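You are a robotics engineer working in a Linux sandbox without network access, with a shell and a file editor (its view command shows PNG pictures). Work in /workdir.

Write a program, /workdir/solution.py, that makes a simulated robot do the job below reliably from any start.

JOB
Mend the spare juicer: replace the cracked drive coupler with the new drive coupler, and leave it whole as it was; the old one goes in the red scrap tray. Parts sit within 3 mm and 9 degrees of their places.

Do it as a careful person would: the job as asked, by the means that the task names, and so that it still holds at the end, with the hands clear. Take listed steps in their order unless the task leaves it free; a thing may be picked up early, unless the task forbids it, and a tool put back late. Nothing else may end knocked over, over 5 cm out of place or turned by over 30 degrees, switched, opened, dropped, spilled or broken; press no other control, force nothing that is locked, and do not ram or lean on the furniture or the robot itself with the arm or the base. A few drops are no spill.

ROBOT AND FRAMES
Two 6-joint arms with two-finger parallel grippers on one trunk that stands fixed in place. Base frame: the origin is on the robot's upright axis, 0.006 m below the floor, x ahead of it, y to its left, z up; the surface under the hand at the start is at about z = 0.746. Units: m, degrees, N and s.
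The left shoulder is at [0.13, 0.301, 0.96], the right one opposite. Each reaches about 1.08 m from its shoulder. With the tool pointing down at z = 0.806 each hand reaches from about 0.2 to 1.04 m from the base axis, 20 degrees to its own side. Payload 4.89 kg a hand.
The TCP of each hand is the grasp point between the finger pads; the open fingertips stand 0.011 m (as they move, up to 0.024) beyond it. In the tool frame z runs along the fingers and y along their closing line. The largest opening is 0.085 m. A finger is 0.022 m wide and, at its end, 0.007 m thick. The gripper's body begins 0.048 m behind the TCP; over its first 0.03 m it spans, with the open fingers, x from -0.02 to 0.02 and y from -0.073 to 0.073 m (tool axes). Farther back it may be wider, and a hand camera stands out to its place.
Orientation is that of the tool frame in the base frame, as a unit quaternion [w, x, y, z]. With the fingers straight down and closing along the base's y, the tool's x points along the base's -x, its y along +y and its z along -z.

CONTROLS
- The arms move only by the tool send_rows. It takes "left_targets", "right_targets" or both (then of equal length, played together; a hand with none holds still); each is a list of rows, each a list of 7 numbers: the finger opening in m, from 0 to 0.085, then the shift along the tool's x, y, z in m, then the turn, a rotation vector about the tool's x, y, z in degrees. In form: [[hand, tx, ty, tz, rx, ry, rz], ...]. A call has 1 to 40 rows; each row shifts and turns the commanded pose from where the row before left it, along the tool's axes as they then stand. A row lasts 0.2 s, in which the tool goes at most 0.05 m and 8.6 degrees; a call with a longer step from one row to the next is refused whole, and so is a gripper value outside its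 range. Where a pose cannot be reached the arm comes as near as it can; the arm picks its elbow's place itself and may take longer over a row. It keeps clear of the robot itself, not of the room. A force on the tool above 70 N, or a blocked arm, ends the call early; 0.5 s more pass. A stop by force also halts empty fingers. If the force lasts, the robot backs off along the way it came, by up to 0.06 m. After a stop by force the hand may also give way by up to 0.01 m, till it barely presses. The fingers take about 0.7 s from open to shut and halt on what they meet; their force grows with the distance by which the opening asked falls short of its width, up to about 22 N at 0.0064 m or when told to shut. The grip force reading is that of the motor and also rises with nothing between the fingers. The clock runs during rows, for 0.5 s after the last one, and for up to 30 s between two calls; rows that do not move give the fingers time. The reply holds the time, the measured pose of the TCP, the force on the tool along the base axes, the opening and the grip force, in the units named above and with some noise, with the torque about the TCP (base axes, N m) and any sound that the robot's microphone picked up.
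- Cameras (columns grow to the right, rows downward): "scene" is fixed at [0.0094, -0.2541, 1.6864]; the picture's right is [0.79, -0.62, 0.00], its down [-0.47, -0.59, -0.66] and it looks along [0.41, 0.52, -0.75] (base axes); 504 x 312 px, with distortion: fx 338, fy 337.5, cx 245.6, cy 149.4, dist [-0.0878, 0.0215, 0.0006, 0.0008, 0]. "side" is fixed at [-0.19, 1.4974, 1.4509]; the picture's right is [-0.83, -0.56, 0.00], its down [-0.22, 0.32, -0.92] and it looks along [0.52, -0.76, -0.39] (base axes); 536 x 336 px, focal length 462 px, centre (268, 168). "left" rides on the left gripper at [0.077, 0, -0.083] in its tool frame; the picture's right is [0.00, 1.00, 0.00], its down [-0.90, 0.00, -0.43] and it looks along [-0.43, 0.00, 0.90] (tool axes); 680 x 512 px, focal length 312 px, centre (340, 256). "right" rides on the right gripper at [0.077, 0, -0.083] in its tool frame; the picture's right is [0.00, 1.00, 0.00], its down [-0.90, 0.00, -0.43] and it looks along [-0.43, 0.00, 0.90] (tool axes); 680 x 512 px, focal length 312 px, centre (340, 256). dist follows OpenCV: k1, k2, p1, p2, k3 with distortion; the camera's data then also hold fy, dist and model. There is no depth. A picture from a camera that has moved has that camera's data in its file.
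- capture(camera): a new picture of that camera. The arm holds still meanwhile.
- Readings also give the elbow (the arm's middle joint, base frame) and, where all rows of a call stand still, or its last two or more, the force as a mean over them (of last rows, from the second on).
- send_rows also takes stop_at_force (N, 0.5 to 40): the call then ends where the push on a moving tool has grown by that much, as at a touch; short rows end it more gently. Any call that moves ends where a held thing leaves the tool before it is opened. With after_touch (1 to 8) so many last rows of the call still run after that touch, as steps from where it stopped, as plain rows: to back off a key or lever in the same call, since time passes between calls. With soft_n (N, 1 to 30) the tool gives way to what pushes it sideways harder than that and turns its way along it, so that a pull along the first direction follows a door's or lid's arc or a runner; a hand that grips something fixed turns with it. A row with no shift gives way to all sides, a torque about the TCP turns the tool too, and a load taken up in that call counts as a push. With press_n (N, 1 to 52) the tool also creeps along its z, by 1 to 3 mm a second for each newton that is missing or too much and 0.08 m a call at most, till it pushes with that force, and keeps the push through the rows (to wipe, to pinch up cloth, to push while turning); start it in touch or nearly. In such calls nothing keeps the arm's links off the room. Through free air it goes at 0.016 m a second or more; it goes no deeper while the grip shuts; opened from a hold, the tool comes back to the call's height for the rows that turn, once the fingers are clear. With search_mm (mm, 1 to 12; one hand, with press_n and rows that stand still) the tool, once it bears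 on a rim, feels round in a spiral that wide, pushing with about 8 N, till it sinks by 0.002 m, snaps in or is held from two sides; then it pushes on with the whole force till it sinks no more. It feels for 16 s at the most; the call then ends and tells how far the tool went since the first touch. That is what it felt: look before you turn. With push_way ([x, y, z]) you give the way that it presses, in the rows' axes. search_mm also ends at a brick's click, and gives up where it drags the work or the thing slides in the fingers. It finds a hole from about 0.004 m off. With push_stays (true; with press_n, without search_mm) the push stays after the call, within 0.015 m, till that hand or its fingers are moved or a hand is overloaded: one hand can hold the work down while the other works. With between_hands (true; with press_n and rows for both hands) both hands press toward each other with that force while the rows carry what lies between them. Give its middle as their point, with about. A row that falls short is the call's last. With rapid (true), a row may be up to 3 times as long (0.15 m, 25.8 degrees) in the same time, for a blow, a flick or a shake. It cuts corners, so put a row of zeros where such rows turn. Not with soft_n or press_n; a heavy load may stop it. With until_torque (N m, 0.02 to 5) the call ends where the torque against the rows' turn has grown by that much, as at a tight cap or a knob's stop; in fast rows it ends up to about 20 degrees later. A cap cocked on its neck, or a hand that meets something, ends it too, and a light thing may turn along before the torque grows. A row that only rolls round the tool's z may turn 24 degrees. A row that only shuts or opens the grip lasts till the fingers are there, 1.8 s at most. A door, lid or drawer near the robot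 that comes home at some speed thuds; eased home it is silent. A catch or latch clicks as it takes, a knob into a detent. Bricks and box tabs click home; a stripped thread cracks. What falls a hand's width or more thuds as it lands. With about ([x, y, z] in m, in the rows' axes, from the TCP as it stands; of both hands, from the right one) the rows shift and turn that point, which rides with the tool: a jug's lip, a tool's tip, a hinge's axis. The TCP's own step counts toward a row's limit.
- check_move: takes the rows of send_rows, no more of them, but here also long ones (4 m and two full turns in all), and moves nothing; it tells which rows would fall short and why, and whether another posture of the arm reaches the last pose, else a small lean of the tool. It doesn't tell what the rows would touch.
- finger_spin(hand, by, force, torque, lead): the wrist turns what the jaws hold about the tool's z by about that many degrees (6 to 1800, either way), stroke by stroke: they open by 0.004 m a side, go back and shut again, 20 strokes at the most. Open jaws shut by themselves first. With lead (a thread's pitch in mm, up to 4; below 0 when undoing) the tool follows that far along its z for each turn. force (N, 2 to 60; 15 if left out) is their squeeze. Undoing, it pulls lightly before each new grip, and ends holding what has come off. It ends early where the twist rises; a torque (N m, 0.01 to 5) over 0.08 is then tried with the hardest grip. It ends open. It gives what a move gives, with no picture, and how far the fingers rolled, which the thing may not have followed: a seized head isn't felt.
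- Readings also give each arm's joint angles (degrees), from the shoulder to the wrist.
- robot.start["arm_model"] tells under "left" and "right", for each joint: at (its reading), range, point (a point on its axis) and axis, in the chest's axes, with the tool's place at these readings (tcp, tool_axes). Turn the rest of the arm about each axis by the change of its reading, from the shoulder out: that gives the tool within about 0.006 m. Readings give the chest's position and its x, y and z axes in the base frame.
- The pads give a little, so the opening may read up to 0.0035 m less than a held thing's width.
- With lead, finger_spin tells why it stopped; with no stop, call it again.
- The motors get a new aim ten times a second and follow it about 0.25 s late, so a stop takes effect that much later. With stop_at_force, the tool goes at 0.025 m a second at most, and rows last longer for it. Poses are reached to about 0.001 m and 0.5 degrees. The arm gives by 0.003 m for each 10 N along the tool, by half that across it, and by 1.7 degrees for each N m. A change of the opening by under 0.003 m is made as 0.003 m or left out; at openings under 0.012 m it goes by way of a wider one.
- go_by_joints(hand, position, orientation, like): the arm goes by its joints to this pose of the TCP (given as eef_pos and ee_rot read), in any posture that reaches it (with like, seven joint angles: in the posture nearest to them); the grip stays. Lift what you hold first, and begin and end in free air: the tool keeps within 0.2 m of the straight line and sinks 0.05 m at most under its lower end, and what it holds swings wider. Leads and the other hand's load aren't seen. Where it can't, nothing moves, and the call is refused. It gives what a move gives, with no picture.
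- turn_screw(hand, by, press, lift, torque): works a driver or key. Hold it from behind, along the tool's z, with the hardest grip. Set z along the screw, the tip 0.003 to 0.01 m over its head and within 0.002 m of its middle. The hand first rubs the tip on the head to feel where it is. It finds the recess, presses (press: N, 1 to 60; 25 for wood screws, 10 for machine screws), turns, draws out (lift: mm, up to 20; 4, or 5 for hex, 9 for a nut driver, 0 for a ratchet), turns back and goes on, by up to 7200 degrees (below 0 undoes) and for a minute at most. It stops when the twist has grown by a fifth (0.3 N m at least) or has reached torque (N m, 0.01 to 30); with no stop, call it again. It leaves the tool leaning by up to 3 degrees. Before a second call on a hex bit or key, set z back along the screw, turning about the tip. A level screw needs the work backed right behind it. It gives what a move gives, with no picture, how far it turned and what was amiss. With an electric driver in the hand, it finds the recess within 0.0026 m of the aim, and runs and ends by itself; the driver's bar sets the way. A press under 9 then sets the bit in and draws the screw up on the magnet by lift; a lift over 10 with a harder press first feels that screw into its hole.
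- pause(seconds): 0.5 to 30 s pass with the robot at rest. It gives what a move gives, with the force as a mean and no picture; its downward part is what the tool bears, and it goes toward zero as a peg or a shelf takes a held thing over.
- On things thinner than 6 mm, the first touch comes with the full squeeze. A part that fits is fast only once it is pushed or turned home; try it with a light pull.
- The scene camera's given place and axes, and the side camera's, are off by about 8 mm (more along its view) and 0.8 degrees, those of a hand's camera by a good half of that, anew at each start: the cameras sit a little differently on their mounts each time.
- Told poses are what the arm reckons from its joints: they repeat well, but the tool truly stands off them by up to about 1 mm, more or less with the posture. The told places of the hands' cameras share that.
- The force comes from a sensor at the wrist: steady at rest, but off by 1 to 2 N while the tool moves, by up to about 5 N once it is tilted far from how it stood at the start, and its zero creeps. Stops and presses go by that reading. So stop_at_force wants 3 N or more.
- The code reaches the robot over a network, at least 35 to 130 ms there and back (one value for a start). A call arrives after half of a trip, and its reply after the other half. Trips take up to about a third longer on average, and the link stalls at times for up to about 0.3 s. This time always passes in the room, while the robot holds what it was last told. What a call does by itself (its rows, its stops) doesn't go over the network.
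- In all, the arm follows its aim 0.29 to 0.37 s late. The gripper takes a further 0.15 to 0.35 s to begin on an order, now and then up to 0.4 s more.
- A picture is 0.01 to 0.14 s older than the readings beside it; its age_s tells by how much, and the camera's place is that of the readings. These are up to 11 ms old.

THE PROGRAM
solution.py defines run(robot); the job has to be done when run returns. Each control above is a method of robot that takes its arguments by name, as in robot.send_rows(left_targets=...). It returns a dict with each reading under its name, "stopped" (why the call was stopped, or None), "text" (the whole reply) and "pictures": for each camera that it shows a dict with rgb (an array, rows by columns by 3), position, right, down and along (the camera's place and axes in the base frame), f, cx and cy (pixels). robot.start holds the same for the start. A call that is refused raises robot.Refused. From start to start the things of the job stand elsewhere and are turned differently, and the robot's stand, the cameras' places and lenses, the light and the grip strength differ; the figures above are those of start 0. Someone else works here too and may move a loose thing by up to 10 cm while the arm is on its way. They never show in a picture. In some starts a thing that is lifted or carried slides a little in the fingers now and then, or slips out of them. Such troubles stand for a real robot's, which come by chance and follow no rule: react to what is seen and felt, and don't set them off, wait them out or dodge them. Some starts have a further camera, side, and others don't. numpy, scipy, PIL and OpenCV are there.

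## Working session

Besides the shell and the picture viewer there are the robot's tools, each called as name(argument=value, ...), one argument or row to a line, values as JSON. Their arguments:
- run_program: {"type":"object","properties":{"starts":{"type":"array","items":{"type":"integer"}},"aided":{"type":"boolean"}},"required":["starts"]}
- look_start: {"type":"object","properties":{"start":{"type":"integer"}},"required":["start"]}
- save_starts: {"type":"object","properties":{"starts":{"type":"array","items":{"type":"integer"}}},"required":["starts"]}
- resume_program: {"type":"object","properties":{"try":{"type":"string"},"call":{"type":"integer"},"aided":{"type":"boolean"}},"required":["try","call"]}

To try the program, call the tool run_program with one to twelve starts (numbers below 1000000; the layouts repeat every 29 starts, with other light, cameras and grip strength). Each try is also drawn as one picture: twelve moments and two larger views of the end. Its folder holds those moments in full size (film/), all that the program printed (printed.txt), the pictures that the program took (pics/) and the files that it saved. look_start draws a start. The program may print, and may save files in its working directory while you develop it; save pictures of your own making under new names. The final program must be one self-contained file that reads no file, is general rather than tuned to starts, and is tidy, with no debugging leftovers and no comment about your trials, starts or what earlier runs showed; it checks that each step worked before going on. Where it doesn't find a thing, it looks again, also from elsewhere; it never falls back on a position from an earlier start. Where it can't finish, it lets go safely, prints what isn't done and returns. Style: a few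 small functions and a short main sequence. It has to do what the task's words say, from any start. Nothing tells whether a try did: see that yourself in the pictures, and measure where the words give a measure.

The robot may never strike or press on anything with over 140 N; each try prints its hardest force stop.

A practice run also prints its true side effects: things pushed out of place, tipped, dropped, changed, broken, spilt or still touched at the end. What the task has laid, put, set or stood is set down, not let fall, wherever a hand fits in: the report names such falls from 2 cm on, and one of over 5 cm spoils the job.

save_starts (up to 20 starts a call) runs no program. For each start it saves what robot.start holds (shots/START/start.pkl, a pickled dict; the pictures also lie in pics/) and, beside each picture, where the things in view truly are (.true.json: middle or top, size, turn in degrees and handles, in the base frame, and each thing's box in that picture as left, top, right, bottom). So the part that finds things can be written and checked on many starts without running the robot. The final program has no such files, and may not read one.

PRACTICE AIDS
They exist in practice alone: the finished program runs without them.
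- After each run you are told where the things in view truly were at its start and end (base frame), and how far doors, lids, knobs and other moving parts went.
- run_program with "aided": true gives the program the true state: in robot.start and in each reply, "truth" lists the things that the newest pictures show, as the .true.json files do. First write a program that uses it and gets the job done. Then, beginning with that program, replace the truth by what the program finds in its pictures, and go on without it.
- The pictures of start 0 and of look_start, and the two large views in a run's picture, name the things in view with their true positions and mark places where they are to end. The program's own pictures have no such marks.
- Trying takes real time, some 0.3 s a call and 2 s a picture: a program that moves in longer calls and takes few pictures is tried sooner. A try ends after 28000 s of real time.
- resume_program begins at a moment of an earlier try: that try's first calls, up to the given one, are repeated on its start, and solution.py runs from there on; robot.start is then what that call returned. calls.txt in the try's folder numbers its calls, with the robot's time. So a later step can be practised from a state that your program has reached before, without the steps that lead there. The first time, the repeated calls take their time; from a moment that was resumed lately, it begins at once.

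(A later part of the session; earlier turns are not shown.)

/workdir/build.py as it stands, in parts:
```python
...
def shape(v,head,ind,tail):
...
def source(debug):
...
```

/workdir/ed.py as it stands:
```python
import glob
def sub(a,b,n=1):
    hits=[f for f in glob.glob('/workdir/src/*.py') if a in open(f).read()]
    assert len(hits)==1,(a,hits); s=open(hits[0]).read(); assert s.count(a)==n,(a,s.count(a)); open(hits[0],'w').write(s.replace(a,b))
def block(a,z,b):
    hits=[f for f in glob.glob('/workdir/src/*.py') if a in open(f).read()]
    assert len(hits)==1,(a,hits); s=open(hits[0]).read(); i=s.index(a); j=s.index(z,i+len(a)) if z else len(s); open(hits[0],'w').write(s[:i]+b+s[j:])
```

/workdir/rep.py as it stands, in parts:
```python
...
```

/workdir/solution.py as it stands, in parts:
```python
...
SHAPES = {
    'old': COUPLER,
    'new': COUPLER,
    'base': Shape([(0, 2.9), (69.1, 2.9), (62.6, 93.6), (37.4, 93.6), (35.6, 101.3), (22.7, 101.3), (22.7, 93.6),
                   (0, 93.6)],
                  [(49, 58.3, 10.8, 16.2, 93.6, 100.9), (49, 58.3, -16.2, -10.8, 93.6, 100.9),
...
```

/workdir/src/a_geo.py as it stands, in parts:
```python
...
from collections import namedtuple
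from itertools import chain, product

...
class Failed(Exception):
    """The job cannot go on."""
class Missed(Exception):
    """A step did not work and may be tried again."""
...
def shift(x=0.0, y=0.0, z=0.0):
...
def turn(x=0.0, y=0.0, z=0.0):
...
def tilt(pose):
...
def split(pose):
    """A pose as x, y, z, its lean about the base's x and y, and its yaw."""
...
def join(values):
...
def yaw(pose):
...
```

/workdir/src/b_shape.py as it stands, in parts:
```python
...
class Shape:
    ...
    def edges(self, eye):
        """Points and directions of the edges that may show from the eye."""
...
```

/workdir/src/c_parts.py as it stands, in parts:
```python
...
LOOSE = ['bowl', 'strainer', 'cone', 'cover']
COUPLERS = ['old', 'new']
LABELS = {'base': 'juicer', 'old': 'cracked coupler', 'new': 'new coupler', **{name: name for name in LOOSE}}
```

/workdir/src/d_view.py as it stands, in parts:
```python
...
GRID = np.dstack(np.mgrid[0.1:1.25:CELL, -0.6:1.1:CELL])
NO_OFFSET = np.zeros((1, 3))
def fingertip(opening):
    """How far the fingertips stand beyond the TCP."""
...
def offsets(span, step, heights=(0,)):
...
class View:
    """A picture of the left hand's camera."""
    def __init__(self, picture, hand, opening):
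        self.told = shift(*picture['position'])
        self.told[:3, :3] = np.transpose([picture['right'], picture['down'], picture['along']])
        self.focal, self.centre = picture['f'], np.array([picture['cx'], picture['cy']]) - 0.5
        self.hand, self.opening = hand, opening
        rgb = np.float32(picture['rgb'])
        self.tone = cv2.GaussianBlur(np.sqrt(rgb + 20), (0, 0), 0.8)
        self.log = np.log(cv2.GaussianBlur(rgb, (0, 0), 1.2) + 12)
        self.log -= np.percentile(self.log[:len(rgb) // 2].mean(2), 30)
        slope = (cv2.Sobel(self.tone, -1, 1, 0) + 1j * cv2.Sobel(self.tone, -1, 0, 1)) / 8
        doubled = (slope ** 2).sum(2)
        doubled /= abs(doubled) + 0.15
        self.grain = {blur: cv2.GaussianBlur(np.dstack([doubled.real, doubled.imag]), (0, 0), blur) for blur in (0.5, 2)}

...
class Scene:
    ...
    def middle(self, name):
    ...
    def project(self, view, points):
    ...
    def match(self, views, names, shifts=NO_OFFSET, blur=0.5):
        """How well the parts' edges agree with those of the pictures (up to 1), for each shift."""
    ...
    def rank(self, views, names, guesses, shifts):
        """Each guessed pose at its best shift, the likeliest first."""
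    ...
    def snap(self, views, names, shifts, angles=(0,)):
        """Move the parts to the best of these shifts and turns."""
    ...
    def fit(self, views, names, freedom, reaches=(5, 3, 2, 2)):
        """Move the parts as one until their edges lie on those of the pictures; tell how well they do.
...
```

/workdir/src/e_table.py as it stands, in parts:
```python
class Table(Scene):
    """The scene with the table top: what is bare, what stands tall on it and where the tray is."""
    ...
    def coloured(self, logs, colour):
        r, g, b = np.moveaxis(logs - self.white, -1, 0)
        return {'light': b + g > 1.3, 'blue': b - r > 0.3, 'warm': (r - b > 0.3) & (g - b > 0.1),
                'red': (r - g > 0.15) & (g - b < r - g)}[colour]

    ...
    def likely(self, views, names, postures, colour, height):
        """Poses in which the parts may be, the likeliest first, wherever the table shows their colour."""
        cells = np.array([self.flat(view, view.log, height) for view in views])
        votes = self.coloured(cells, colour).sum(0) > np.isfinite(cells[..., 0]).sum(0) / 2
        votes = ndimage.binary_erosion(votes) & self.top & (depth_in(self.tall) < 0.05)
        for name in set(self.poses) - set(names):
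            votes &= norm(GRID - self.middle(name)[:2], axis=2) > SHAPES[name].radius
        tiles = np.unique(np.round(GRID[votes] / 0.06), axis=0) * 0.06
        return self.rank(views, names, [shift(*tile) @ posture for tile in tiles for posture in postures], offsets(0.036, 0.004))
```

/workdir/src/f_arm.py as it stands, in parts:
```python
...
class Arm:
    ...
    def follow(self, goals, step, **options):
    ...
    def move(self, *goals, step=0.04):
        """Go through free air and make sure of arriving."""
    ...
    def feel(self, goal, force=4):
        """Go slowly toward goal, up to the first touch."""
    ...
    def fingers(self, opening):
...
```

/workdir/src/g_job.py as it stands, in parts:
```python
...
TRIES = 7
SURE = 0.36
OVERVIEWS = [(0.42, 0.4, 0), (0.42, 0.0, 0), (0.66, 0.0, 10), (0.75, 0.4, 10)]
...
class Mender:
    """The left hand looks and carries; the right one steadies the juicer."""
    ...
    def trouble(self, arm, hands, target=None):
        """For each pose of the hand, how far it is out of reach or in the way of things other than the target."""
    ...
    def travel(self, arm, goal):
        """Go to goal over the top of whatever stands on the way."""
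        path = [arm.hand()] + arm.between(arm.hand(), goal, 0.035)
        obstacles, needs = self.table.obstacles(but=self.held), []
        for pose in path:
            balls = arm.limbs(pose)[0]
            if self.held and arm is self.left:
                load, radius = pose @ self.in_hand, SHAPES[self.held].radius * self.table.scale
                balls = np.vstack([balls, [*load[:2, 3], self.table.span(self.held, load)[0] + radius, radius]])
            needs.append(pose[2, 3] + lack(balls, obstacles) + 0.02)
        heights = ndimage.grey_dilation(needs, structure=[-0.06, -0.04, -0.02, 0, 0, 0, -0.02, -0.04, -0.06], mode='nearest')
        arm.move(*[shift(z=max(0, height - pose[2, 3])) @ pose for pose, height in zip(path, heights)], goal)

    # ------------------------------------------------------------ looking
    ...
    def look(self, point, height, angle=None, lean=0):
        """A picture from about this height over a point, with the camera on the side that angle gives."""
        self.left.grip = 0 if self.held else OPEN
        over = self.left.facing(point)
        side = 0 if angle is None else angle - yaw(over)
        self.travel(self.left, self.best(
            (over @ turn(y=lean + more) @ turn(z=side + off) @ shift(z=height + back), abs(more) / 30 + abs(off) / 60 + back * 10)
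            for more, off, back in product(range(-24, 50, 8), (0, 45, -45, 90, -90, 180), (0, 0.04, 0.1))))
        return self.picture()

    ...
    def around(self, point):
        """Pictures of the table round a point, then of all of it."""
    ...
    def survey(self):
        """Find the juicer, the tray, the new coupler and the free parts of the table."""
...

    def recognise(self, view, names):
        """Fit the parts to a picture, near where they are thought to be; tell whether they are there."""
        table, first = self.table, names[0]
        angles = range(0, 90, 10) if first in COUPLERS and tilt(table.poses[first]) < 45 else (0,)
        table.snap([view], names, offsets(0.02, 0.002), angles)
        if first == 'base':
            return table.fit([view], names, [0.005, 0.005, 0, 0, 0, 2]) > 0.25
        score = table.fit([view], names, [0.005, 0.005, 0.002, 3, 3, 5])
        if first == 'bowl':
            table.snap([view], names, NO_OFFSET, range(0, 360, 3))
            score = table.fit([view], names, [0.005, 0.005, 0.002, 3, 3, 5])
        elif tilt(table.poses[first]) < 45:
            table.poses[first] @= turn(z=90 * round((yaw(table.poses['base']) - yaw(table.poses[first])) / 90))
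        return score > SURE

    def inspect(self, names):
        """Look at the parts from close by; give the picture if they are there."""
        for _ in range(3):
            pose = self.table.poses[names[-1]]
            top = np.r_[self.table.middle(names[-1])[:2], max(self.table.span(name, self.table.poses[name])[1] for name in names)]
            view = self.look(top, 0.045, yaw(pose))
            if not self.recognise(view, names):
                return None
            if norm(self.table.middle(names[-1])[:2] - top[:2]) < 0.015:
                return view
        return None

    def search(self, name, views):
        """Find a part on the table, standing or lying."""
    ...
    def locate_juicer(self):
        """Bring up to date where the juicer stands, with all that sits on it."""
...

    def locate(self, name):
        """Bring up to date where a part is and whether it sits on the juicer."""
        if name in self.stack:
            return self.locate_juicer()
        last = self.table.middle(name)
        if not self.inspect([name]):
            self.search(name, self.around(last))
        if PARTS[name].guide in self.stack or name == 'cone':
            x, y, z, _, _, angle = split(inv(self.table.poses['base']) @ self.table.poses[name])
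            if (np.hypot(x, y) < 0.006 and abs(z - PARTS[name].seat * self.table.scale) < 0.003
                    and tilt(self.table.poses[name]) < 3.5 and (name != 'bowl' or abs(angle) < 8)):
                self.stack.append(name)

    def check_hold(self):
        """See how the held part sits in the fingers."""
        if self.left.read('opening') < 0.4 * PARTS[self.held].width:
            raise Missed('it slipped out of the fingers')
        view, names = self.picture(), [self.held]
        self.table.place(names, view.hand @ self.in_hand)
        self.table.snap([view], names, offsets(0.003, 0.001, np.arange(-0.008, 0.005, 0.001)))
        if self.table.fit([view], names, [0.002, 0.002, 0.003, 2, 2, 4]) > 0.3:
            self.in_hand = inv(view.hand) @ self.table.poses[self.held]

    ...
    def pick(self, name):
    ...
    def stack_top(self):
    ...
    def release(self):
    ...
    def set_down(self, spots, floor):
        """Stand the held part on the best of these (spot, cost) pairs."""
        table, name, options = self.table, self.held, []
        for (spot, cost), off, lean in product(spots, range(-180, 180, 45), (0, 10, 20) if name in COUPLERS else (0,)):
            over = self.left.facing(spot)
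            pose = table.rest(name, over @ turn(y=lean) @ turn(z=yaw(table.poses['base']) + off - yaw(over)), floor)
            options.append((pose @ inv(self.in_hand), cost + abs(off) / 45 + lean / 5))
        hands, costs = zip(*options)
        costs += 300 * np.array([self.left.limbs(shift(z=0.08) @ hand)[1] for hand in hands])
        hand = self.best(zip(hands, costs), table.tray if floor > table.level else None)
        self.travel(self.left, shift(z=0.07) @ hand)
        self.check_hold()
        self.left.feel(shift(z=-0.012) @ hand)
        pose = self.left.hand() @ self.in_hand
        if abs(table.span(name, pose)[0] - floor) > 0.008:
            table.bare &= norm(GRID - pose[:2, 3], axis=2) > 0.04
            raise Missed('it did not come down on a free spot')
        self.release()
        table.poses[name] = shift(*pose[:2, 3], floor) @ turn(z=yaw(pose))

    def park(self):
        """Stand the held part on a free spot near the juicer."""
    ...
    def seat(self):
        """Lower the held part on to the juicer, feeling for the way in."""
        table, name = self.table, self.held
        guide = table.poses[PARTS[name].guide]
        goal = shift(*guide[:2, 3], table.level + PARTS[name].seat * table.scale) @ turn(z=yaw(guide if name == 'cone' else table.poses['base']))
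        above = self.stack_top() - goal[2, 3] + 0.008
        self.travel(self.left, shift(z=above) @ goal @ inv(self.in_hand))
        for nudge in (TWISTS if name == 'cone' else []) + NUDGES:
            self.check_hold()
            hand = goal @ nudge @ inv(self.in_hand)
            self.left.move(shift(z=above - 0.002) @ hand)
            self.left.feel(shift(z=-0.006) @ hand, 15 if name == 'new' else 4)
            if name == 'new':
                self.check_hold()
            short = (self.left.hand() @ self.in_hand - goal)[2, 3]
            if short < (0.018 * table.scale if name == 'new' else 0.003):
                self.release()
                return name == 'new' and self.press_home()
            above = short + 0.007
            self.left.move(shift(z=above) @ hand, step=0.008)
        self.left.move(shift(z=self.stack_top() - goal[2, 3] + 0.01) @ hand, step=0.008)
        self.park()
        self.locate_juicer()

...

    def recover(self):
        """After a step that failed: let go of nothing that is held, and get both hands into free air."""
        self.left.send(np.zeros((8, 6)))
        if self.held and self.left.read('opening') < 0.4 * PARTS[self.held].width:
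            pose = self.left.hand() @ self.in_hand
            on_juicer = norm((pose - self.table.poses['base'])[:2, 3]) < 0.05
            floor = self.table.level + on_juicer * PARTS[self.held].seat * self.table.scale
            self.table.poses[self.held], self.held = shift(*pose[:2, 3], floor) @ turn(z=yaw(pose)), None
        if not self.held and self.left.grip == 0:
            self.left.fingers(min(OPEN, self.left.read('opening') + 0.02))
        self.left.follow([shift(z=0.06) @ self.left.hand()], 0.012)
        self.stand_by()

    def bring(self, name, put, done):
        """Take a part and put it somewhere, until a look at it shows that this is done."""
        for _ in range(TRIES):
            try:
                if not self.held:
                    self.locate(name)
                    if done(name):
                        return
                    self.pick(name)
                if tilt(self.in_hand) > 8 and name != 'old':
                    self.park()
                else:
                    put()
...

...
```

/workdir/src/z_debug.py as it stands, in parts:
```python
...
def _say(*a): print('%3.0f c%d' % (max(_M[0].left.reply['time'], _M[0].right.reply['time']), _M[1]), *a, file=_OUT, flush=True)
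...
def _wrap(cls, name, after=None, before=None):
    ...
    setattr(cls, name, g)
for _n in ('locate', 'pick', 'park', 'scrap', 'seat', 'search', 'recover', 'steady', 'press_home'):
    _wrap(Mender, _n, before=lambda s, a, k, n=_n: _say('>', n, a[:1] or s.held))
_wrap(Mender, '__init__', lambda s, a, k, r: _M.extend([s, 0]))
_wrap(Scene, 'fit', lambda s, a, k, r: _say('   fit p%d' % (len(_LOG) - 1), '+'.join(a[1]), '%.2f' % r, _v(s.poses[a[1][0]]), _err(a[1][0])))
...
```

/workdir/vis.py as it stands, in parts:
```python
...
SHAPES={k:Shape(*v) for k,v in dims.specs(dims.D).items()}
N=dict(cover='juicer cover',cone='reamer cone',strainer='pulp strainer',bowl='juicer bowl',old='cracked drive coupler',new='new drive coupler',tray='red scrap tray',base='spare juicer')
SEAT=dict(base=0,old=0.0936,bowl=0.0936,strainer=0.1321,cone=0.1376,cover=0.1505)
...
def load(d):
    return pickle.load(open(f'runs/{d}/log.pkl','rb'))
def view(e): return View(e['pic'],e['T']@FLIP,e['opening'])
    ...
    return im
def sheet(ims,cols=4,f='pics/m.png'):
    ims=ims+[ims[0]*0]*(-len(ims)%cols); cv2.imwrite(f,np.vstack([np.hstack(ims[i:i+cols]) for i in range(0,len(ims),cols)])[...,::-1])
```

```bash
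cd /workdir && awk '/> pick \(.new/{f=1} f' runs/012_start21/out.txt | head -75 | cut -c1-170
```

```text
261 c104 > pick ('new',)
264 c105       l 5 [453.7 159.8 837.5  -0.1   0.1 163.3] F [0.5 0.3 0. ] o 35.7 0.1  
268 c106       l 15 [453.6 160.  786.5  -0.1   0.1 163.3] F [ 0.4 -0.2  0.5] o 35.7 0.0  
268 c106    felt left [ 0.4  0.5 -0.6]
269 c107       l 1 [453.6 159.9 786.5   0.4   0.4 163.3] F [ 0.1 -0.2  0.6] o 15.7 38.0  
271 c108       l 8 [453.3 159.8 826.9   0.4   0.4 163.3] F [ 0.7  0.5 -0.6] o 15.7 37.9  
271 c109    fit p31 new 0.51 [453.2 159.9 774.2   0.6   0.8 163.6] ERR new [ 0.7 -0.4 -2.5] yaw 0.6 tilt 1.0/0
271 c109    hold [ -0.3   0.2 -52.7  -0.   -0.4   0.2]
271 c109 > seat new
274 c110       l 11 [ 614.2  229.   916.2    0.    -0.5 -169. ] F [ 0.6 -0.2  1.2] o 15.7 37.6  
274 c111    fit p32 new 0.58 [ 614.6  228.8  864.9   -0.1   -0.5 -169.6] ERR new [ 0.3 -0.2 -0.8] yaw -0.6 tilt 0.5/1
274 c111    hold [  0.1   0.3 -51.3   0.2  -0.   -0.7]
276 c112       l 3 [ 614.9  227.6  913.6   -0.2   -0.  -168.1] F [0.2 1.  0.5] o 15.7 37.4  
278 c113       l 11 [ 616.3  228.   902.2   -0.2   -0.  -168.1] F [ 1.5 -1.2 -0.3] o 15.7 38.0 stopped in row 6 (left hand): the force on the tool changed by as much as w
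278 c113    felt left [ 1.   0.1 22.4]
278 c114    fit p33 new 0.60 [ 616.3  227.3  851.5   -0.4   -0.3 -168.7] ERR new [ 0.1 -0.5 -1.2] yaw -0.7 tilt 0.5/1
278 c114    hold [  0.1   0.5 -50.7   0.2   0.3  -0.6]
279 c115       l 1 [ 615.3  227.3  903.2    0.2    0.1 -168.1] F [ 0.6 -0.7 -0.3] o 36.4 0.1  
281 c116       l 7 [ 615.5  227.4  952.8    0.2    0.1 -168.1] F [ 0.3 -0.1 -0.8] o 36.4 0.1  
281 c116 > press_home None
283 c117       l 1 [ 615.6  227.4  952.8    0.2    0.1 -168.1] F [ 0.3 -0.3 -1. ] o 0.0 30.2  
284 c118       l 3 [ 615.9  227.8  945.3   -0.2   -0.  -168.1] F [ 0.9 -0.1  0.6] o 0.0 30.2  
287 c119       l 13 [ 617.9  227.7  925.     0.1   -0.3 -168.1] F [-0.2 -1.5  4.6] o 0.0 27.8 stopped in row 12 (left hand): the force on the tool changed by as much as w
287 c119    felt left [ 1.8  0.2 21.2]
289 c120       l 6 [ 615.8  227.3  963.2   -0.1    0.1 -168.2] F [ 0.3 -0.2 -1. ] o 0.0 30.6  
289 c120 > locate ('new',)
292 c121       l 5 [ 616.5  227.8  959.4   -0.1    0.1 -168.7] F [0.6 0.1 0.5] o 85.1 0.0  
292 c122    fit p34 new 0.65 [ 612.8  227.3  846.1   -0.     0.8 -167.7] ERR new [-2.7 -0.7 11.4] yaw 0.3 tilt 0.8/0
292 c122 > pick ('new',)
292 c122 > steady ('new',)
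295 c123       l 6 [ 614.4  226.8  998.     0.3    0.7 -167.5] F [ 0.2 -0.3 -0.2] o 36.0 0.0  
303 c124       r 40 [ 564.5  169.2  914.    43.9  -37.7 -130.6] F [-1.3  1.2  1. ] o 55.3 0.1  
306 c125       r 7 [ 603.9  213.7  874.2   43.9  -37.7 -130.6] F [-1.4  1.1  1.6] o 55.3 0.1  
307 c126       r 9 [ 603.7  213.   862.3   44.3  -37.9 -130.6] F [-2.   0.7  2.9] o 55.3 0.4 stopped in row 6 (right hand): the force on the tool changed by as much as wa
307 c126    felt right [ 0.4 -0.7 12.5]
309 c127       r 6 [ 603.6  212.9  862.1   44.7  -38.3 -130.6] F [-2.1  0.3 13.5] o 55.3 0.5  
311 c128       l 4 [ 613.6  227.5  938.     0.3    0.7 -167.5] F [ 1.  -0.5  0.7] o 36.0 0.1  
314 c129       l 13 [ 612.8  227.   896.9   -0.4    0.9 -167.9] F [ 0.7 -1.1  0.4] o 36.0 0.0  
314 c129    felt left [-0.7 -0.3 -0.8]
315 c130       l 1 [ 612.6  226.9  897.1   -0.4    0.9 -167.9] F [ 0.4 -0.9  0.3] o 15.7 37.7  
317 c131       l 6 [ 613.2  227.   927.5   -0.4    0.9 -167.9] F [ 0.  -1.3  0.1] o 15.7 37.8  
317 c132    fit p35 new 0.54 [ 615.5  227.7  865.1    0.1   -0.1 -168.8] ERR new [-0.6  0.6  0.4] yaw -0.8 tilt 0.1/0
317 c132    hold [ -3.4  -0.4 -62.4  -0.3   1.1  -0.8]
320 c133       r 10 [ 553.5  155.4  915.5   44.2  -37.9 -130.6] F [-2.   1.5  1.9] o 55.3 0.1  
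322 c134       r 3 [ 554.1  154.4  920.6   44.4  -38.3 -130.5] F [-1.7  1.2  1.2] o 55.3 0.0  
330 c135       r 39 [ 360.1 -621.2 1195.4    0.3    0.3  146.4] F [-0.2  0.4  0.8] o 55.3 0.2  
332 c136       r 3 [ 360.  -621.2 1200.9    0.1   -0.4  146.4] F [ 0.   0.  -0.3] o 55.3 0.0  
332 c136 > seat new
333 c137       l 5 [ 613.6  227.4  926.7   -0.4    0.9 -167.9] F [ 1.1 -0.4 -0.2] o 15.7 37.7  
333 c138    fit p36 new 0.57 [ 616.6  228.   863.1   -0.     0.4 -169. ] ERR new [-0.2 -0.  -0.6] yaw -1.0 tilt 0.4/0
333 c138    hold [ -4.1  -0.2 -63.6  -0.3   0.5  -1. ]
335 c139       l 3 [ 611.6  226.6  925.7   -0.2    0.4 -168. ] F [ 0.4 -1.2 -0.2] o 15.7 37.9  
336 c140       l 11 [ 611.9  227.   915.6   -0.2    0.4 -168.1] F [ 1.3 -0.5  0.3] o 15.7 38.0 stopped in row 6 (left hand): the force on the tool changed by as much as w
336 c140    felt left [ 0.  -0.1 23.5]
336 c141    fit p37 new 0.57 [ 615.6  227.8  851.4    0.2    0.3 -169.3] ERR new [ 0.8 -0.3 -1.3] yaw -1.3 tilt 0.4/0
336 c141    hold [ -4.3  -0.1 -64.2  -0.3   0.2  -1.2]
338 c142       l 1 [ 611.8  227.   915.6   -0.2    0.4 -168.1] F [ 0.7 -0.4  0.7] o 36.4 0.1  
340 c143       l 7 [ 612.2  228.4  965.6   -0.2    0.4 -168.1] F [ 0.1 -0.6 -0.6] o 36.4 0.0  
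340 c143 > press_home None
342 c144       l 1 [ 612.2  228.5  965.6   -0.6    0.3 -168.1] F [ 0.3 -0.4 -1.3] o 0.0 30.1  
343 c145       l 3 [ 615.8  226.9  944.7    0.1    0.2 -168.1] F [ 0.9 -1.1  0.6] o 0.0 31.1  
346 c146       l 13 [ 617.7  227.6  924.8    0.    -0.2 -168.1] F [-2.2 -0.7  4.8] o 0.0 28.3 stopped in row 12 (left hand): the force on the tool changed by as much as w
346 c146    felt left [ 2.  -0.1 21. ]
348 c147       l 6 [ 615.7  227.5  962.7   -0.2   -0.  -168.1] F [ 0.8 -0.9 -0.5] o 0.0 30.8  
348 c147 > locate ('new',)
351 c148       l 5 [ 616.   227.6  959.8    0.2    0.1 -169.1] F [-0.2 -1.  -0.6] o 85.1 0.1  
351 c149    fit p38 new 0.64 [ 612.9  228.   845.5    0.6    1.2 -168.3] ERR new [-2.5 -0.3 10.8] yaw -0.3 tilt 1.3/0
351 c149 > pick ('new',)
351 c149 > steady ('new',)
354 c150       l 6 [ 615.6  226.8  997.3    0.5    0.9 -168.6] F [-0.1 -0.6 -0.6] o 36.4 0.0  
362 c151       r 40 [ 563.8  168.4  912.9   44.1  -37.5 -130.7] F [-2.4  0.7  1.6] o 55.3 0.1  
364 c152       r 7 [ 603.6  213.7  874.5   43.8  -37.9 -130.3] F [-1.7  0.3  0.9] o 55.3 0.1  
366 c153       r 9 [ 603.6  213.6  862.3   44.2  -37.9 -130.6] F [-2.2  2.1  1.7] o 55.3 0.1 stopped in row 6 (right hand): the force on the tool changed by as much as wa
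366 c153    felt right [ 0.3 -0.1 12.5]
368 c154       r 6 [ 603.4  213.5  862.1   44.6  -38.3 -130.6] F [-2.8  1.  12.3] o 55.3 0.1  
```

```bash
cd /workdir && python3 - <<'E'
import json
D=json.load(open('dims.json')); D['sb']=0.5; D['fz0']=15.0; D['fz1']=17.5; json.dump(D,open('dims.json','w'))
E
cat > off.py <<'E'
import pickle,glob,time,build
exec(build.source(False))
np.set_printoptions(precision=2,suppress=True,linewidth=200)
N=dict(cover='juicer cover',cone='reamer cone',strainer='pulp strainer',bowl='juicer bowl',old='cracked drive coupler',new='new drive coupler',tray='red scrap tray',base='spare juicer')
H=dict(cover=.0712, cone=.0543, strainer=.0333, bowl=.0543, old=.0635, new=.0635, base=.1142)
def load(d):
    log,tb=pickle.load(open(f'runs/{d}/log.pkl','rb'))
    fs=sorted(glob.glob(f'runs/{d}/pics/*_left.png'),key=lambda f:int(f.split('/')[-1].split('_')[0]))[1:]
    for e,f in zip(log,fs): e['f']=f
    return log,tb
def rgb(e): return cv2.imread(e['f'])[...,::-1]
def view(e): return View({**e['pic'],'rgb':rgb(e)},e['hand'],e['opening'])
def scene(e,tb=None):
    t=Table()
    if tb: vars(t).update(tb)
    t.poses,t.scale,t.mount=dict(e['poses']),e['scale'],e['mount']; return t
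def true(e,k):
    t=e['truth'][N[k]]; return shift(*t['centre'])@turn(z=t['yaw']-90)@shift(-0.0145*e['scale'] if k=='bowl' else 0,0,-H[k]*e['scale']/2)
def draw(sc,v,im,names,size=500,pad=12,dots=True):
    px=sc.project(v,sc.edges(v,names)[0])
    if not len(px): px=np.array([[0,0],[680,512.]])
    c=(px.min(0)+px.max(0))/2; w=np.ptp(px,axis=0).max()+2*pad; k=size/w
    M=np.array([[k,0,size/2-k*c[0]],[0,k,size/2-k*c[1]]])
    im=cv2.warpAffine(np.ascontiguousarray(im),M,(size,size),flags=cv2.INTER_CUBIC)
    if dots:
      for p in px@M[:,:2].T+M[:,2]: cv2.circle(im,tuple(np.int32(np.round(p*16))),14,(255,0,0),-1,cv2.LINE_AA,4)
    return im
def sheet(ims,cols=4,f='pics/m.png'):
    ims=ims+[ims[0]*0]*(-len(ims)%cols); cv2.imwrite(f,np.vstack([np.hstack(ims[i:i+cols]) for i in range(0,len(ims),cols)])[...,::-1])
def V(p): return split(p)*[1e3,1e3,1e3,1,1,1]
E
cat > t12.py <<'E'
from off import *
log,tb=load('012_start0'); ims=[]
for i in (11,43,45,46):
    e=log[i]; sc=scene(e); sc.poses['cone']=true(e,'cone'); v=view(e)
    ims+= [draw(sc,v,rgb(e),['cone'],350,40,False),draw(sc,v,rgb(e),['cone'],350,40)]
    print(i,sc.match([v],['cone']))
sheet(ims[::2]+ims[1::2])
E
python3 t12.py; awk '/> seat cone/{f=1} f' runs/012_start16/out.txt | grep -v '^ *[0-9]* c[0-9]*       [lr] ' | head -50 | cut -c1-150
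```

```text
11 [0.]
43 [0.58]
45 [0.1]
46 [0.4]
426 c177 > seat cone
430 c179    fit p50 cone 0.48 [722.4  69.6 918.    0.6  -0.5 123.9] ERR cone [-0.9 -0.6 -1.1] yaw -0.1 tilt 0.8/1
430 c179    hold [  0.4   0.7 -25.5  -0.8  -1.8   0. ]
434 c181    felt left [-0.5  0.2  5.4]
438 c183 > locate ('cone',)
440 c185    fit p51 cone 0.38 [721.5  74.5 879.7  -0.6  -5.6 123.8] ERR cone [-4.3  4.8 -1.6] yaw -0.2 tilt 5.6/0
440 c185 > pick ('cone',)
446 c187    felt left [ 0.6 -0.4 -0.4]
451 c190    fit p52 cone 0.41 [721.7  71.5 933.4   0.3   0.2 123.8] ERR cone [-1.2  0.4 -0.7] yaw -0.2 tilt 0.4/1
451 c190    hold [ -1.9   1.8 -24.9   4.5  -4.2  -0. ]
451 c190 > seat cone
453 c192    fit p53 cone 0.43 [721.   70.5 918.8  -0.    1.7 123.8] ERR cone [-1.1  0.5 -1.4] yaw -0.2 tilt 1.7/1
453 c192    hold [ -2.    2.3 -25.2   5.8  -5.2  -0. ]
457 c194    felt left [0.1 0.1 5.5]
461 c196 > locate ('cone',)
463 c198    fit p54 cone 0.39 [722.2  73.7 879.6  -0.3  -5.7 123.9] ERR cone [-3.7  3.9 -1.7] yaw -0.1 tilt 5.7/0
463 c198 > pick ('cone',)
469 c200    felt left [ 0.4 -0.2  0.6]
473 c203    fit p55 cone 0.39 [725.1  70.1 934.    0.3  -4.5 123.9] ERR cone [-0.2 -0.  -1.2] yaw -0.1 tilt 4.6/0
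473 c203    hold [ -4.4  -0.1 -25.9   0.6  -1.1   0. ]
473 c203 > seat cone
475 c205    fit p56 cone 0.43 [719.5  71.4 918.2   1.3   4.6 123.8] ERR cone [-1.2  0.7 -1. ] yaw -0.2 tilt 4.7/4
475 c205    hold [ -1.6   1.5 -25.2   4.   -4.5   0. ]
480 c207    felt left [-0.2  0.1  5.9]
483 c209 > locate ('cone',)
485 c211    fit p57 cone 0.39 [722.9  73.5 879.7  -0.1  -6.8 123.9] ERR cone [-3.6  3.6 -1.6] yaw -0.1 tilt 6.8/0
485 c211 > pick ('cone',)
491 c213    felt left [-0.7 -0.3 -0.5]
496 c216    fit p58 cone 0.40 [725.8  70.2 934.    1.5  -5.1 124. ] ERR cone [ 0.2  0.4 -1.2] yaw -0.0 tilt 5.3/1
496 c216    hold [ -4.4  -1.  -26.2   0.6  -2.3   0.1]
496 c216 > seat cone
498 c218    fit p59 cone 0.41 [718.7  71.  919.8   0.4   4.5 124. ] ERR cone [-1.1  0.8 -0.4] yaw -0.0 tilt 4.5/4
498 c218    hold [ -2.3   1.7 -24.7   4.   -5.    0.2]
503 c220    felt left [-0.1 -0.3  6.1]
506 c222 > locate ('cone',)
508 c224    fit p60 cone 0.38 [722.9  73.3 880.1  -0.   -6.9 123.6] ERR cone [-4.6  4.3 -1.2] yaw -0.4 tilt 6.9/0
508 c224 > pick ('cone',)
515 c226    felt left [0.5 0.4 0.7]
520 c229    fit p61 cone 0.39 [723.4  70.6 934.4   1.   -0.5 123.6] ERR cone [-0.9  0.  -0.7] yaw -0.4 tilt 1.2/1
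520 c229    hold [ -2.6   1.5 -26.1   4.9  -4.5  -0.1]
520 c229 > seat cone
522 c231    fit p62 cone 0.42 [721.4  70.  917.5  -0.1   2.1 123.8] ERR cone [-0.6  0.  -1.6] yaw -0.2 tilt 2.1/1
522 c231    hold [ -2.4   2.7 -26.4   6.7  -5.4  -0.1]
526 c233    felt left [ 0.2 -0.1  5. ]
530 c235 > locate ('cone',)
532 c237    fit p63 cone 0.42 [721.8  73.1 879.8  -1.6  -5.1 123.7] ERR cone [-3.7  3.9 -1.4] yaw -0.3 tilt 5.4/0
532 c237 > pick ('cone',)
538 c239    felt left [ 0.3 -0.  -0.1]
542 c242    fit p64 cone 0.40 [722.4  70.2 934.4  -0.1  -0.1 123.7] ERR cone [-0.7  0.3 -0.7] yaw -0.3 tilt 0.2/0
542 c242    hold [ -2.7   1.4 -25.3   3.5  -4.2  -0.2]
```

View /workdir/pics/m.png

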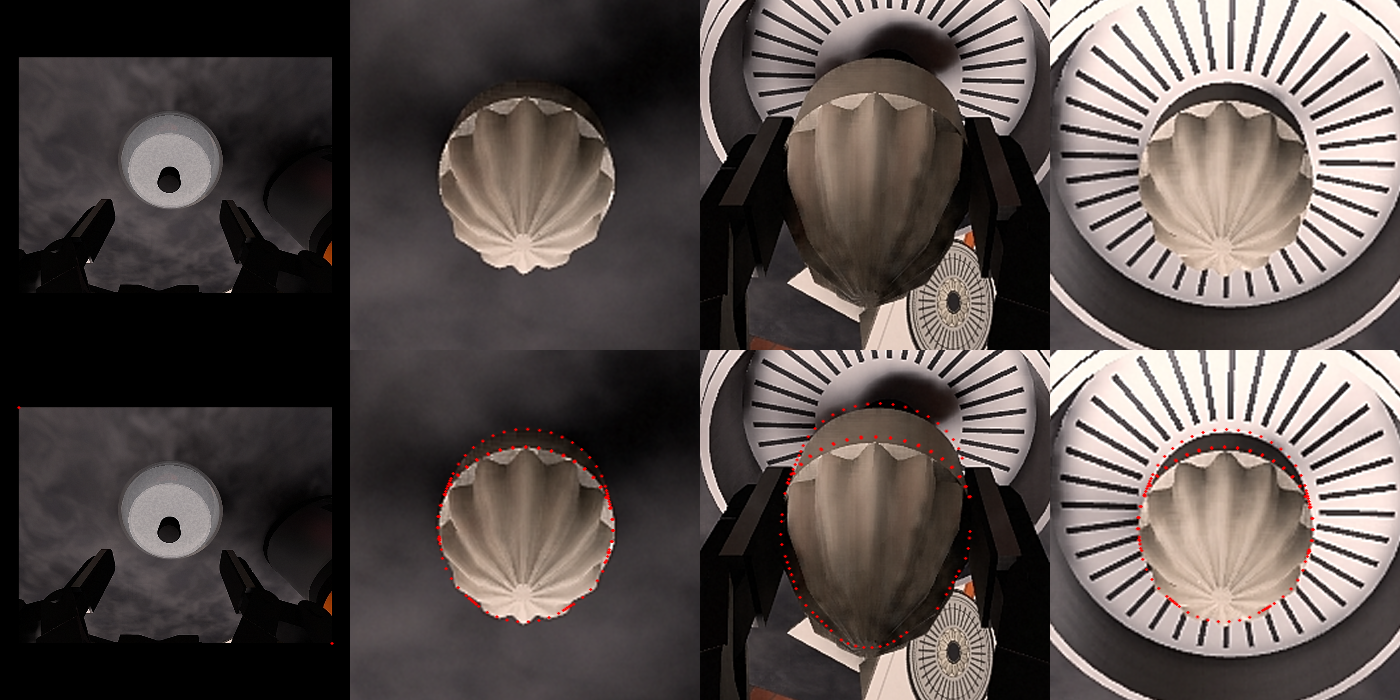

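```bash
cd /workdir && cat > t13.py <<'E'
from off import *
import sys
ims=[]
for d in sys.argv[1:]:
    log,tb=load(d); sc=scene(log[-1],tb)
    for e in log[:4]: ims.append(cv2.resize(rgb(e)[::-1,::-1],(340,256),interpolation=cv2.INTER_AREA))
    m=np.uint8(np.dstack([sc.tall*255,sc.bare*160,sc.top*160]))[::-1,::-1]
    ims.append(np.pad(m,((0,256-m.shape[0]),(0,340-m.shape[1]),(0,0))) if m.shape[1]<=340 else np.pad(m[:,:340],((0,256-m.shape[0]),(0,0),(0,0))))
sheet(ims,5)
E
python3 t13.py 012_start10 012_start0 012_start16 012_start21
```

```text
(no output)
```

View /workdir/pics/m.png

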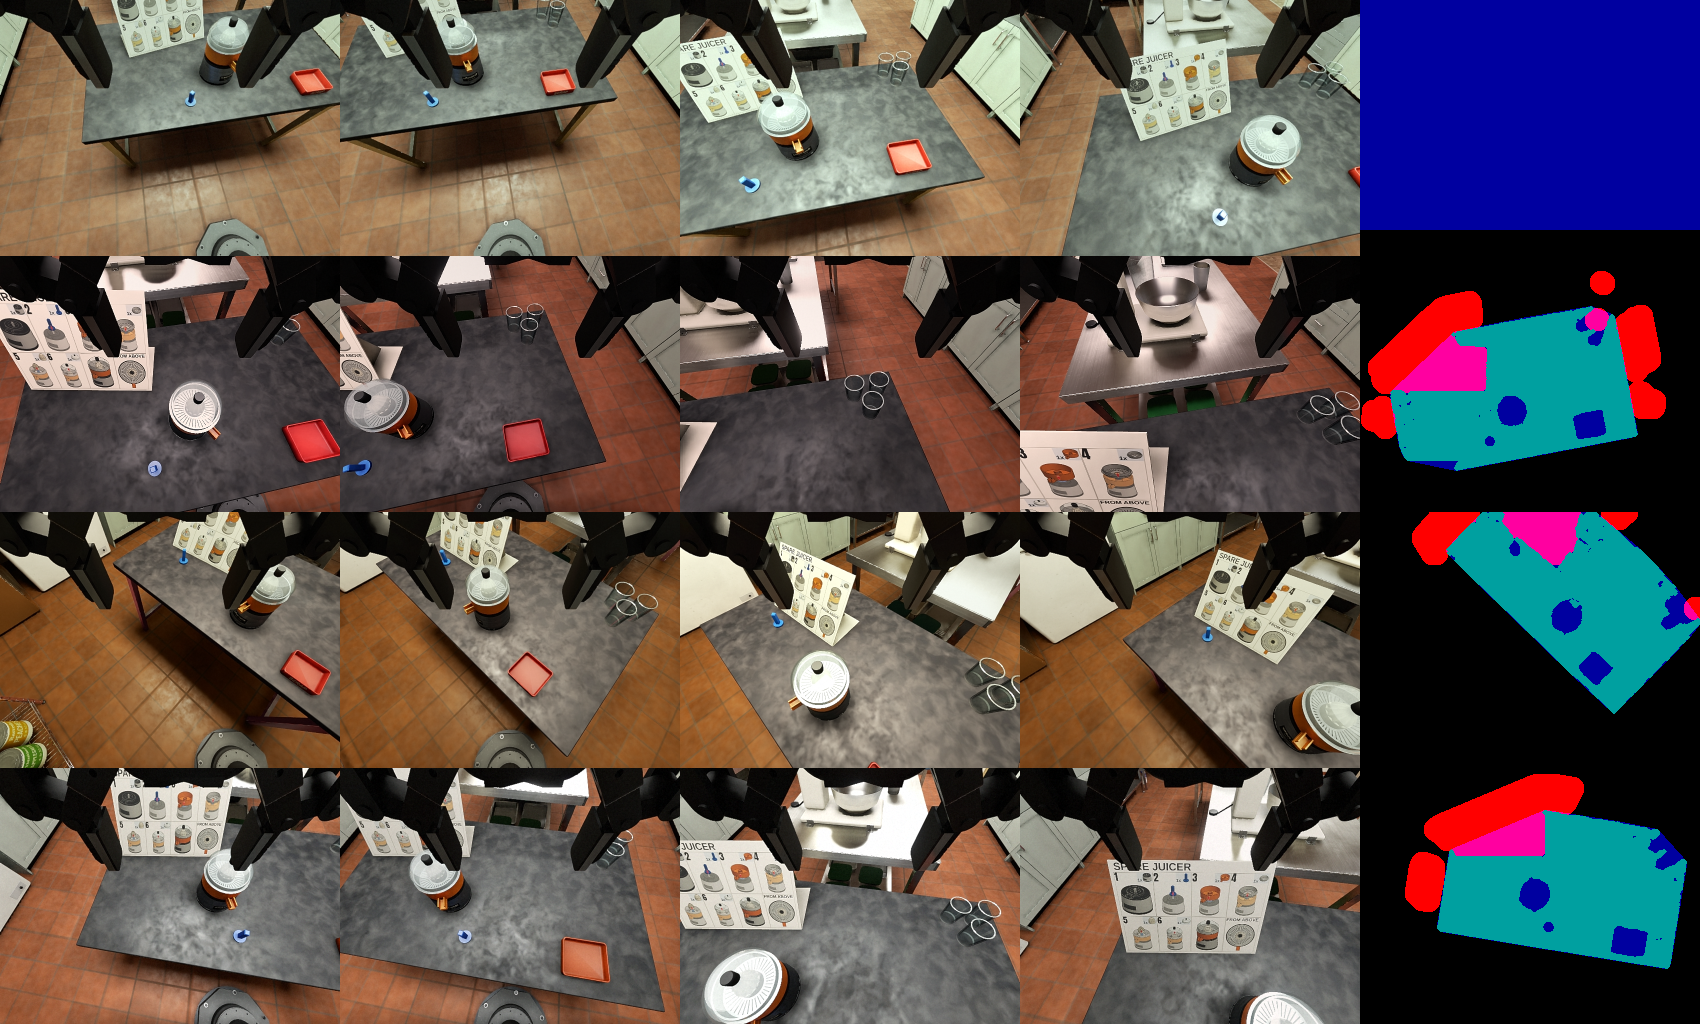

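```bash
cd /workdir && cat > e1.py <<'E'
from ed import *
sub("""        self.log -= np.percentile(self.log[:len(rgb) // 2].mean(2), 30)
""","""        grey = (np.ptp(self.log, axis=2) < 0.35) & (rgb.mean(2) > 35)
        self.log -= np.percentile(self.log[grey].mean(1), 25)
""")
sub("""{'light': b + g > 1.3, 'blue'""","""{'light': (b + g > 1) & (r - b < 0.35), 'blue'""")
block("        votes = ndimage.binary_erosion(votes)","\n\n\n" if 0 else None,"""        votes = ndimage.binary_erosion(votes) & self.top & ~self.tall
        for name in set(self.poses) - set(names):
            votes &= norm(GRID - self.middle(name)[:2], axis=2) > SHAPES[name].radius
        tiles = np.unique(np.round(GRID[votes] / 0.06), axis=0) * 0.06
        poses = self.rank(views, names, [shift(*tile) @ pose for tile in tiles for pose in postures], offsets(0.036, 0.004))
        return [pose for pose in poses if norm(GRID[votes] - pose[:2, 3], axis=1).min() < 0.03]


""")
sub("""        arm.move(*[shift(z=max(0, height - pose[2, 3])) @ pose for pose, height in zip(path, heights)], goal)
""","""        path = [shift(z=max(0, height - pose[2, 3])) @ pose for pose, height in zip(path, heights)]
        if needs[-1] - 0.02 < goal[2, 3]:
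            return arm.move(*path, goal)
        arm.move(*path)
        if arm.feel(goal, 6):
            raise Missed('the hand met something')
""")
sub("(0, 0.04, 0.1))))","(0, 0.04, 0.1, 0.2))))")
block("    def recognise(self","    def inspect(","""    def recognise(self, view, names):
        \"\"\"Fit the parts to a picture, near where they are thought to be; tell whether they are there.\"\"\"
        table, first = self.table, names[0]
        upright = tilt(table.poses[first]) < 45
        table.snap([view], names, offsets(0.02, 0.002), range(-40, 50, 10) if first in COUPLERS and upright else (0,))
        if first == 'base':
            return table.fit([view], names, [0.005, 0.005, 0, 0, 0, 2]) > 0.25
        if first == 'bowl':
            table.snap([view], names, NO_OFFSET, range(0, 360, 3))
        score, pose = table.fit([view], names, [0.005, 0.005, 0.001, 0, 0, 5]), table.poses[first]
        leaning = table.fit([view], names, [0.005, 0.005, 0.004, 8, 8, 5])
        if upright and leaning < score + 0.1:
            table.poses[first] = pose
        if upright and first != 'bowl':
            table.poses[first] @= turn(z=90 * round((yaw(table.poses['base']) - yaw(pose)) / 90))
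        return max(score, leaning) > SURE

""")
sub("SURE = 0.36","SURE = 0.3")
block("    def locate(self, name)","    def check_hold(","""    def locate(self, name):
        \"\"\"Bring up to date where a part is.\"\"\"
        last = self.table.middle(name)
        if name in self.stack:
            self.locate_juicer()
        elif not self.inspect([name]):
            self.search(name, self.around(last))

    def confirm(self, name, pose):
        \"\"\"Make sure that a part stands where it was put.\"\"\"
        self.table.poses[name] = pose
        if not self.inspect([name]):
            self.table.poses[name] = pose
            raise Missed('it is not where it was put')
        if norm((self.table.poses[name] - pose)[:3, 3]) > 0.01 or tilt(self.table.poses[name]) > 5:
            raise Missed('it did not stay as it was put')

""")
sub("""        self.release()
        table.poses[name] = shift(*pose[:2, 3], floor) @ turn(z=yaw(pose))
""","""        self.release()
        self.confirm(name, shift(*pose[:2, 3], floor) @ turn(z=yaw(pose)))
""")
block("            if short < (0.018","    def recover(","""            if short < -0.004:
                break
            if short < (0.018 * table.scale if name == 'new' else 0.003):
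                self.release()
                if name == 'new':
                    self.press_home(goal)
                self.confirm(name, goal)
                return self.stack.append(name)
            above = short + 0.007
            self.left.move(shift(z=above) @ hand, step=0.008)
        self.left.move(shift(z=self.stack_top() - goal[2, 3] + 0.01) @ hand, step=0.008)
        self.park()
        self.locate_juicer()
        raise Missed('it did not go in')

    def press_home(self, goal):
        \"\"\"Push the new coupler down with the shut fingertips.\"\"\"
        hand = shift(*goal[:3, 3]) @ shift(z=0.0635 * self.table.scale + fingertip(0)) @ turn(z=yaw(self.left.hand()))
        self.left.fingers(0)
        self.left.move(shift(z=0.024) @ hand)
        self.left.follow([shift(z=-0.02) @ hand], 0.002, stop_at_force=40)
        short = (self.left.hand() - hand)[2, 3]
        self.left.move(shift(z=0.04) @ hand, step=0.012)
        self.table.poses['new'] = shift(z=short) @ goal
        if abs(short) > 0.003:
            raise Missed('it did not go home')

""")
block("    def bring(self",None,'''    def bring(self, name, put):
        """Take a part and put it somewhere; one that had fallen over is stood up first."""
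        for _ in range(TRIES):
            try:
                if not self.held:
                    self.locate(name)
                    self.pick(name)
                if tilt(self.in_hand) < 8 or put != self.seat:
                    return put()
                self.park()
            except Missed as trouble:
                print(f'{LABELS[name]}: {trouble}; trying again')
                self.recover()
        raise Failed(f'the {LABELS[name]} could not be put in its place')

    def withdraw(self):
        """Set down what is still held and take both hands clear."""
        with suppress(Failed, Missed, self.robot.Refused):
            self.recover()
            if self.held:
                self.park()
        self.left.follow([shift(z=max(0, 1.1 - self.left.hand()[2, 3])) @ self.left.hand()], 0.03)


def run(robot):
    mender = Mender(robot)
    steps = [(name, mender.park, 'taken off') for name in reversed(LOOSE)]
    steps += [('old', mender.scrap, 'scrapped')] + [(name, mender.seat, 'fitted') for name in ['new'] + LOOSE]
    try:
        mender.survey()
        while steps:
            name, put, _ = steps[0]
            if name == 'new':
                mender.locate_juicer()
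            mender.bring(name, put)
            steps.pop(0)
        print('The juicer is mended.')
    except (Failed, Missed, robot.Refused) as trouble:
        print(f'Stopped: {trouble}.', '; '.join(f'{LABELS[name]} not {done}' for name, _, done in steps))
    mender.withdraw()
''')
sub("from itertools import","from contextlib import suppress\nfrom itertools import")
sub("'steady', 'press_home'):","'steady', 'confirm'):")
sub("_wrap(Mender, '__init__'","_wrap(Mender, 'press_home', lambda s, a, k, r: _say('   felt press [%.1f]' % (1e3 * (s.table.poses['new'] - a[0])[2, 3])))\n_wrap(Mender, 'best', lambda s, a, k, r: (lambda t: t > 0 and _say('   TROUBLE %.0f' % (1e3 * t)))(s.trouble(s.left, [r], *a[1:])[0]))\n_wrap(Mender, '__init__'")
E
python3 e1.py && python3 build.py && sed -i "s/        if \"\['\" in l: o.append(l.split()\[1\]+l\[l.index(\"\['\"):\])/        if 'TROUBLE' in l: o.append('T'+l.split()[-1])\n        if \"['\" in l and not any(l[l.index(\"['\"):] in x for x in o): o.append(l.split()[1]+l[l.index(\"['\"):])/" rep.py && tail -9 rep.py | head -3
```

```text
983 lines
            if m[1] in('recover','search') and int(l.split()[1][1:])>20: o.append('<%s %s %s>'%(m[1],m[2],l.split()[1]))
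        if seat and 'felt' in l: o.append(l.split()[-1].strip('[]'))
        if 'TROUBLE' in l: o.append('T'+l.split()[-1])
```

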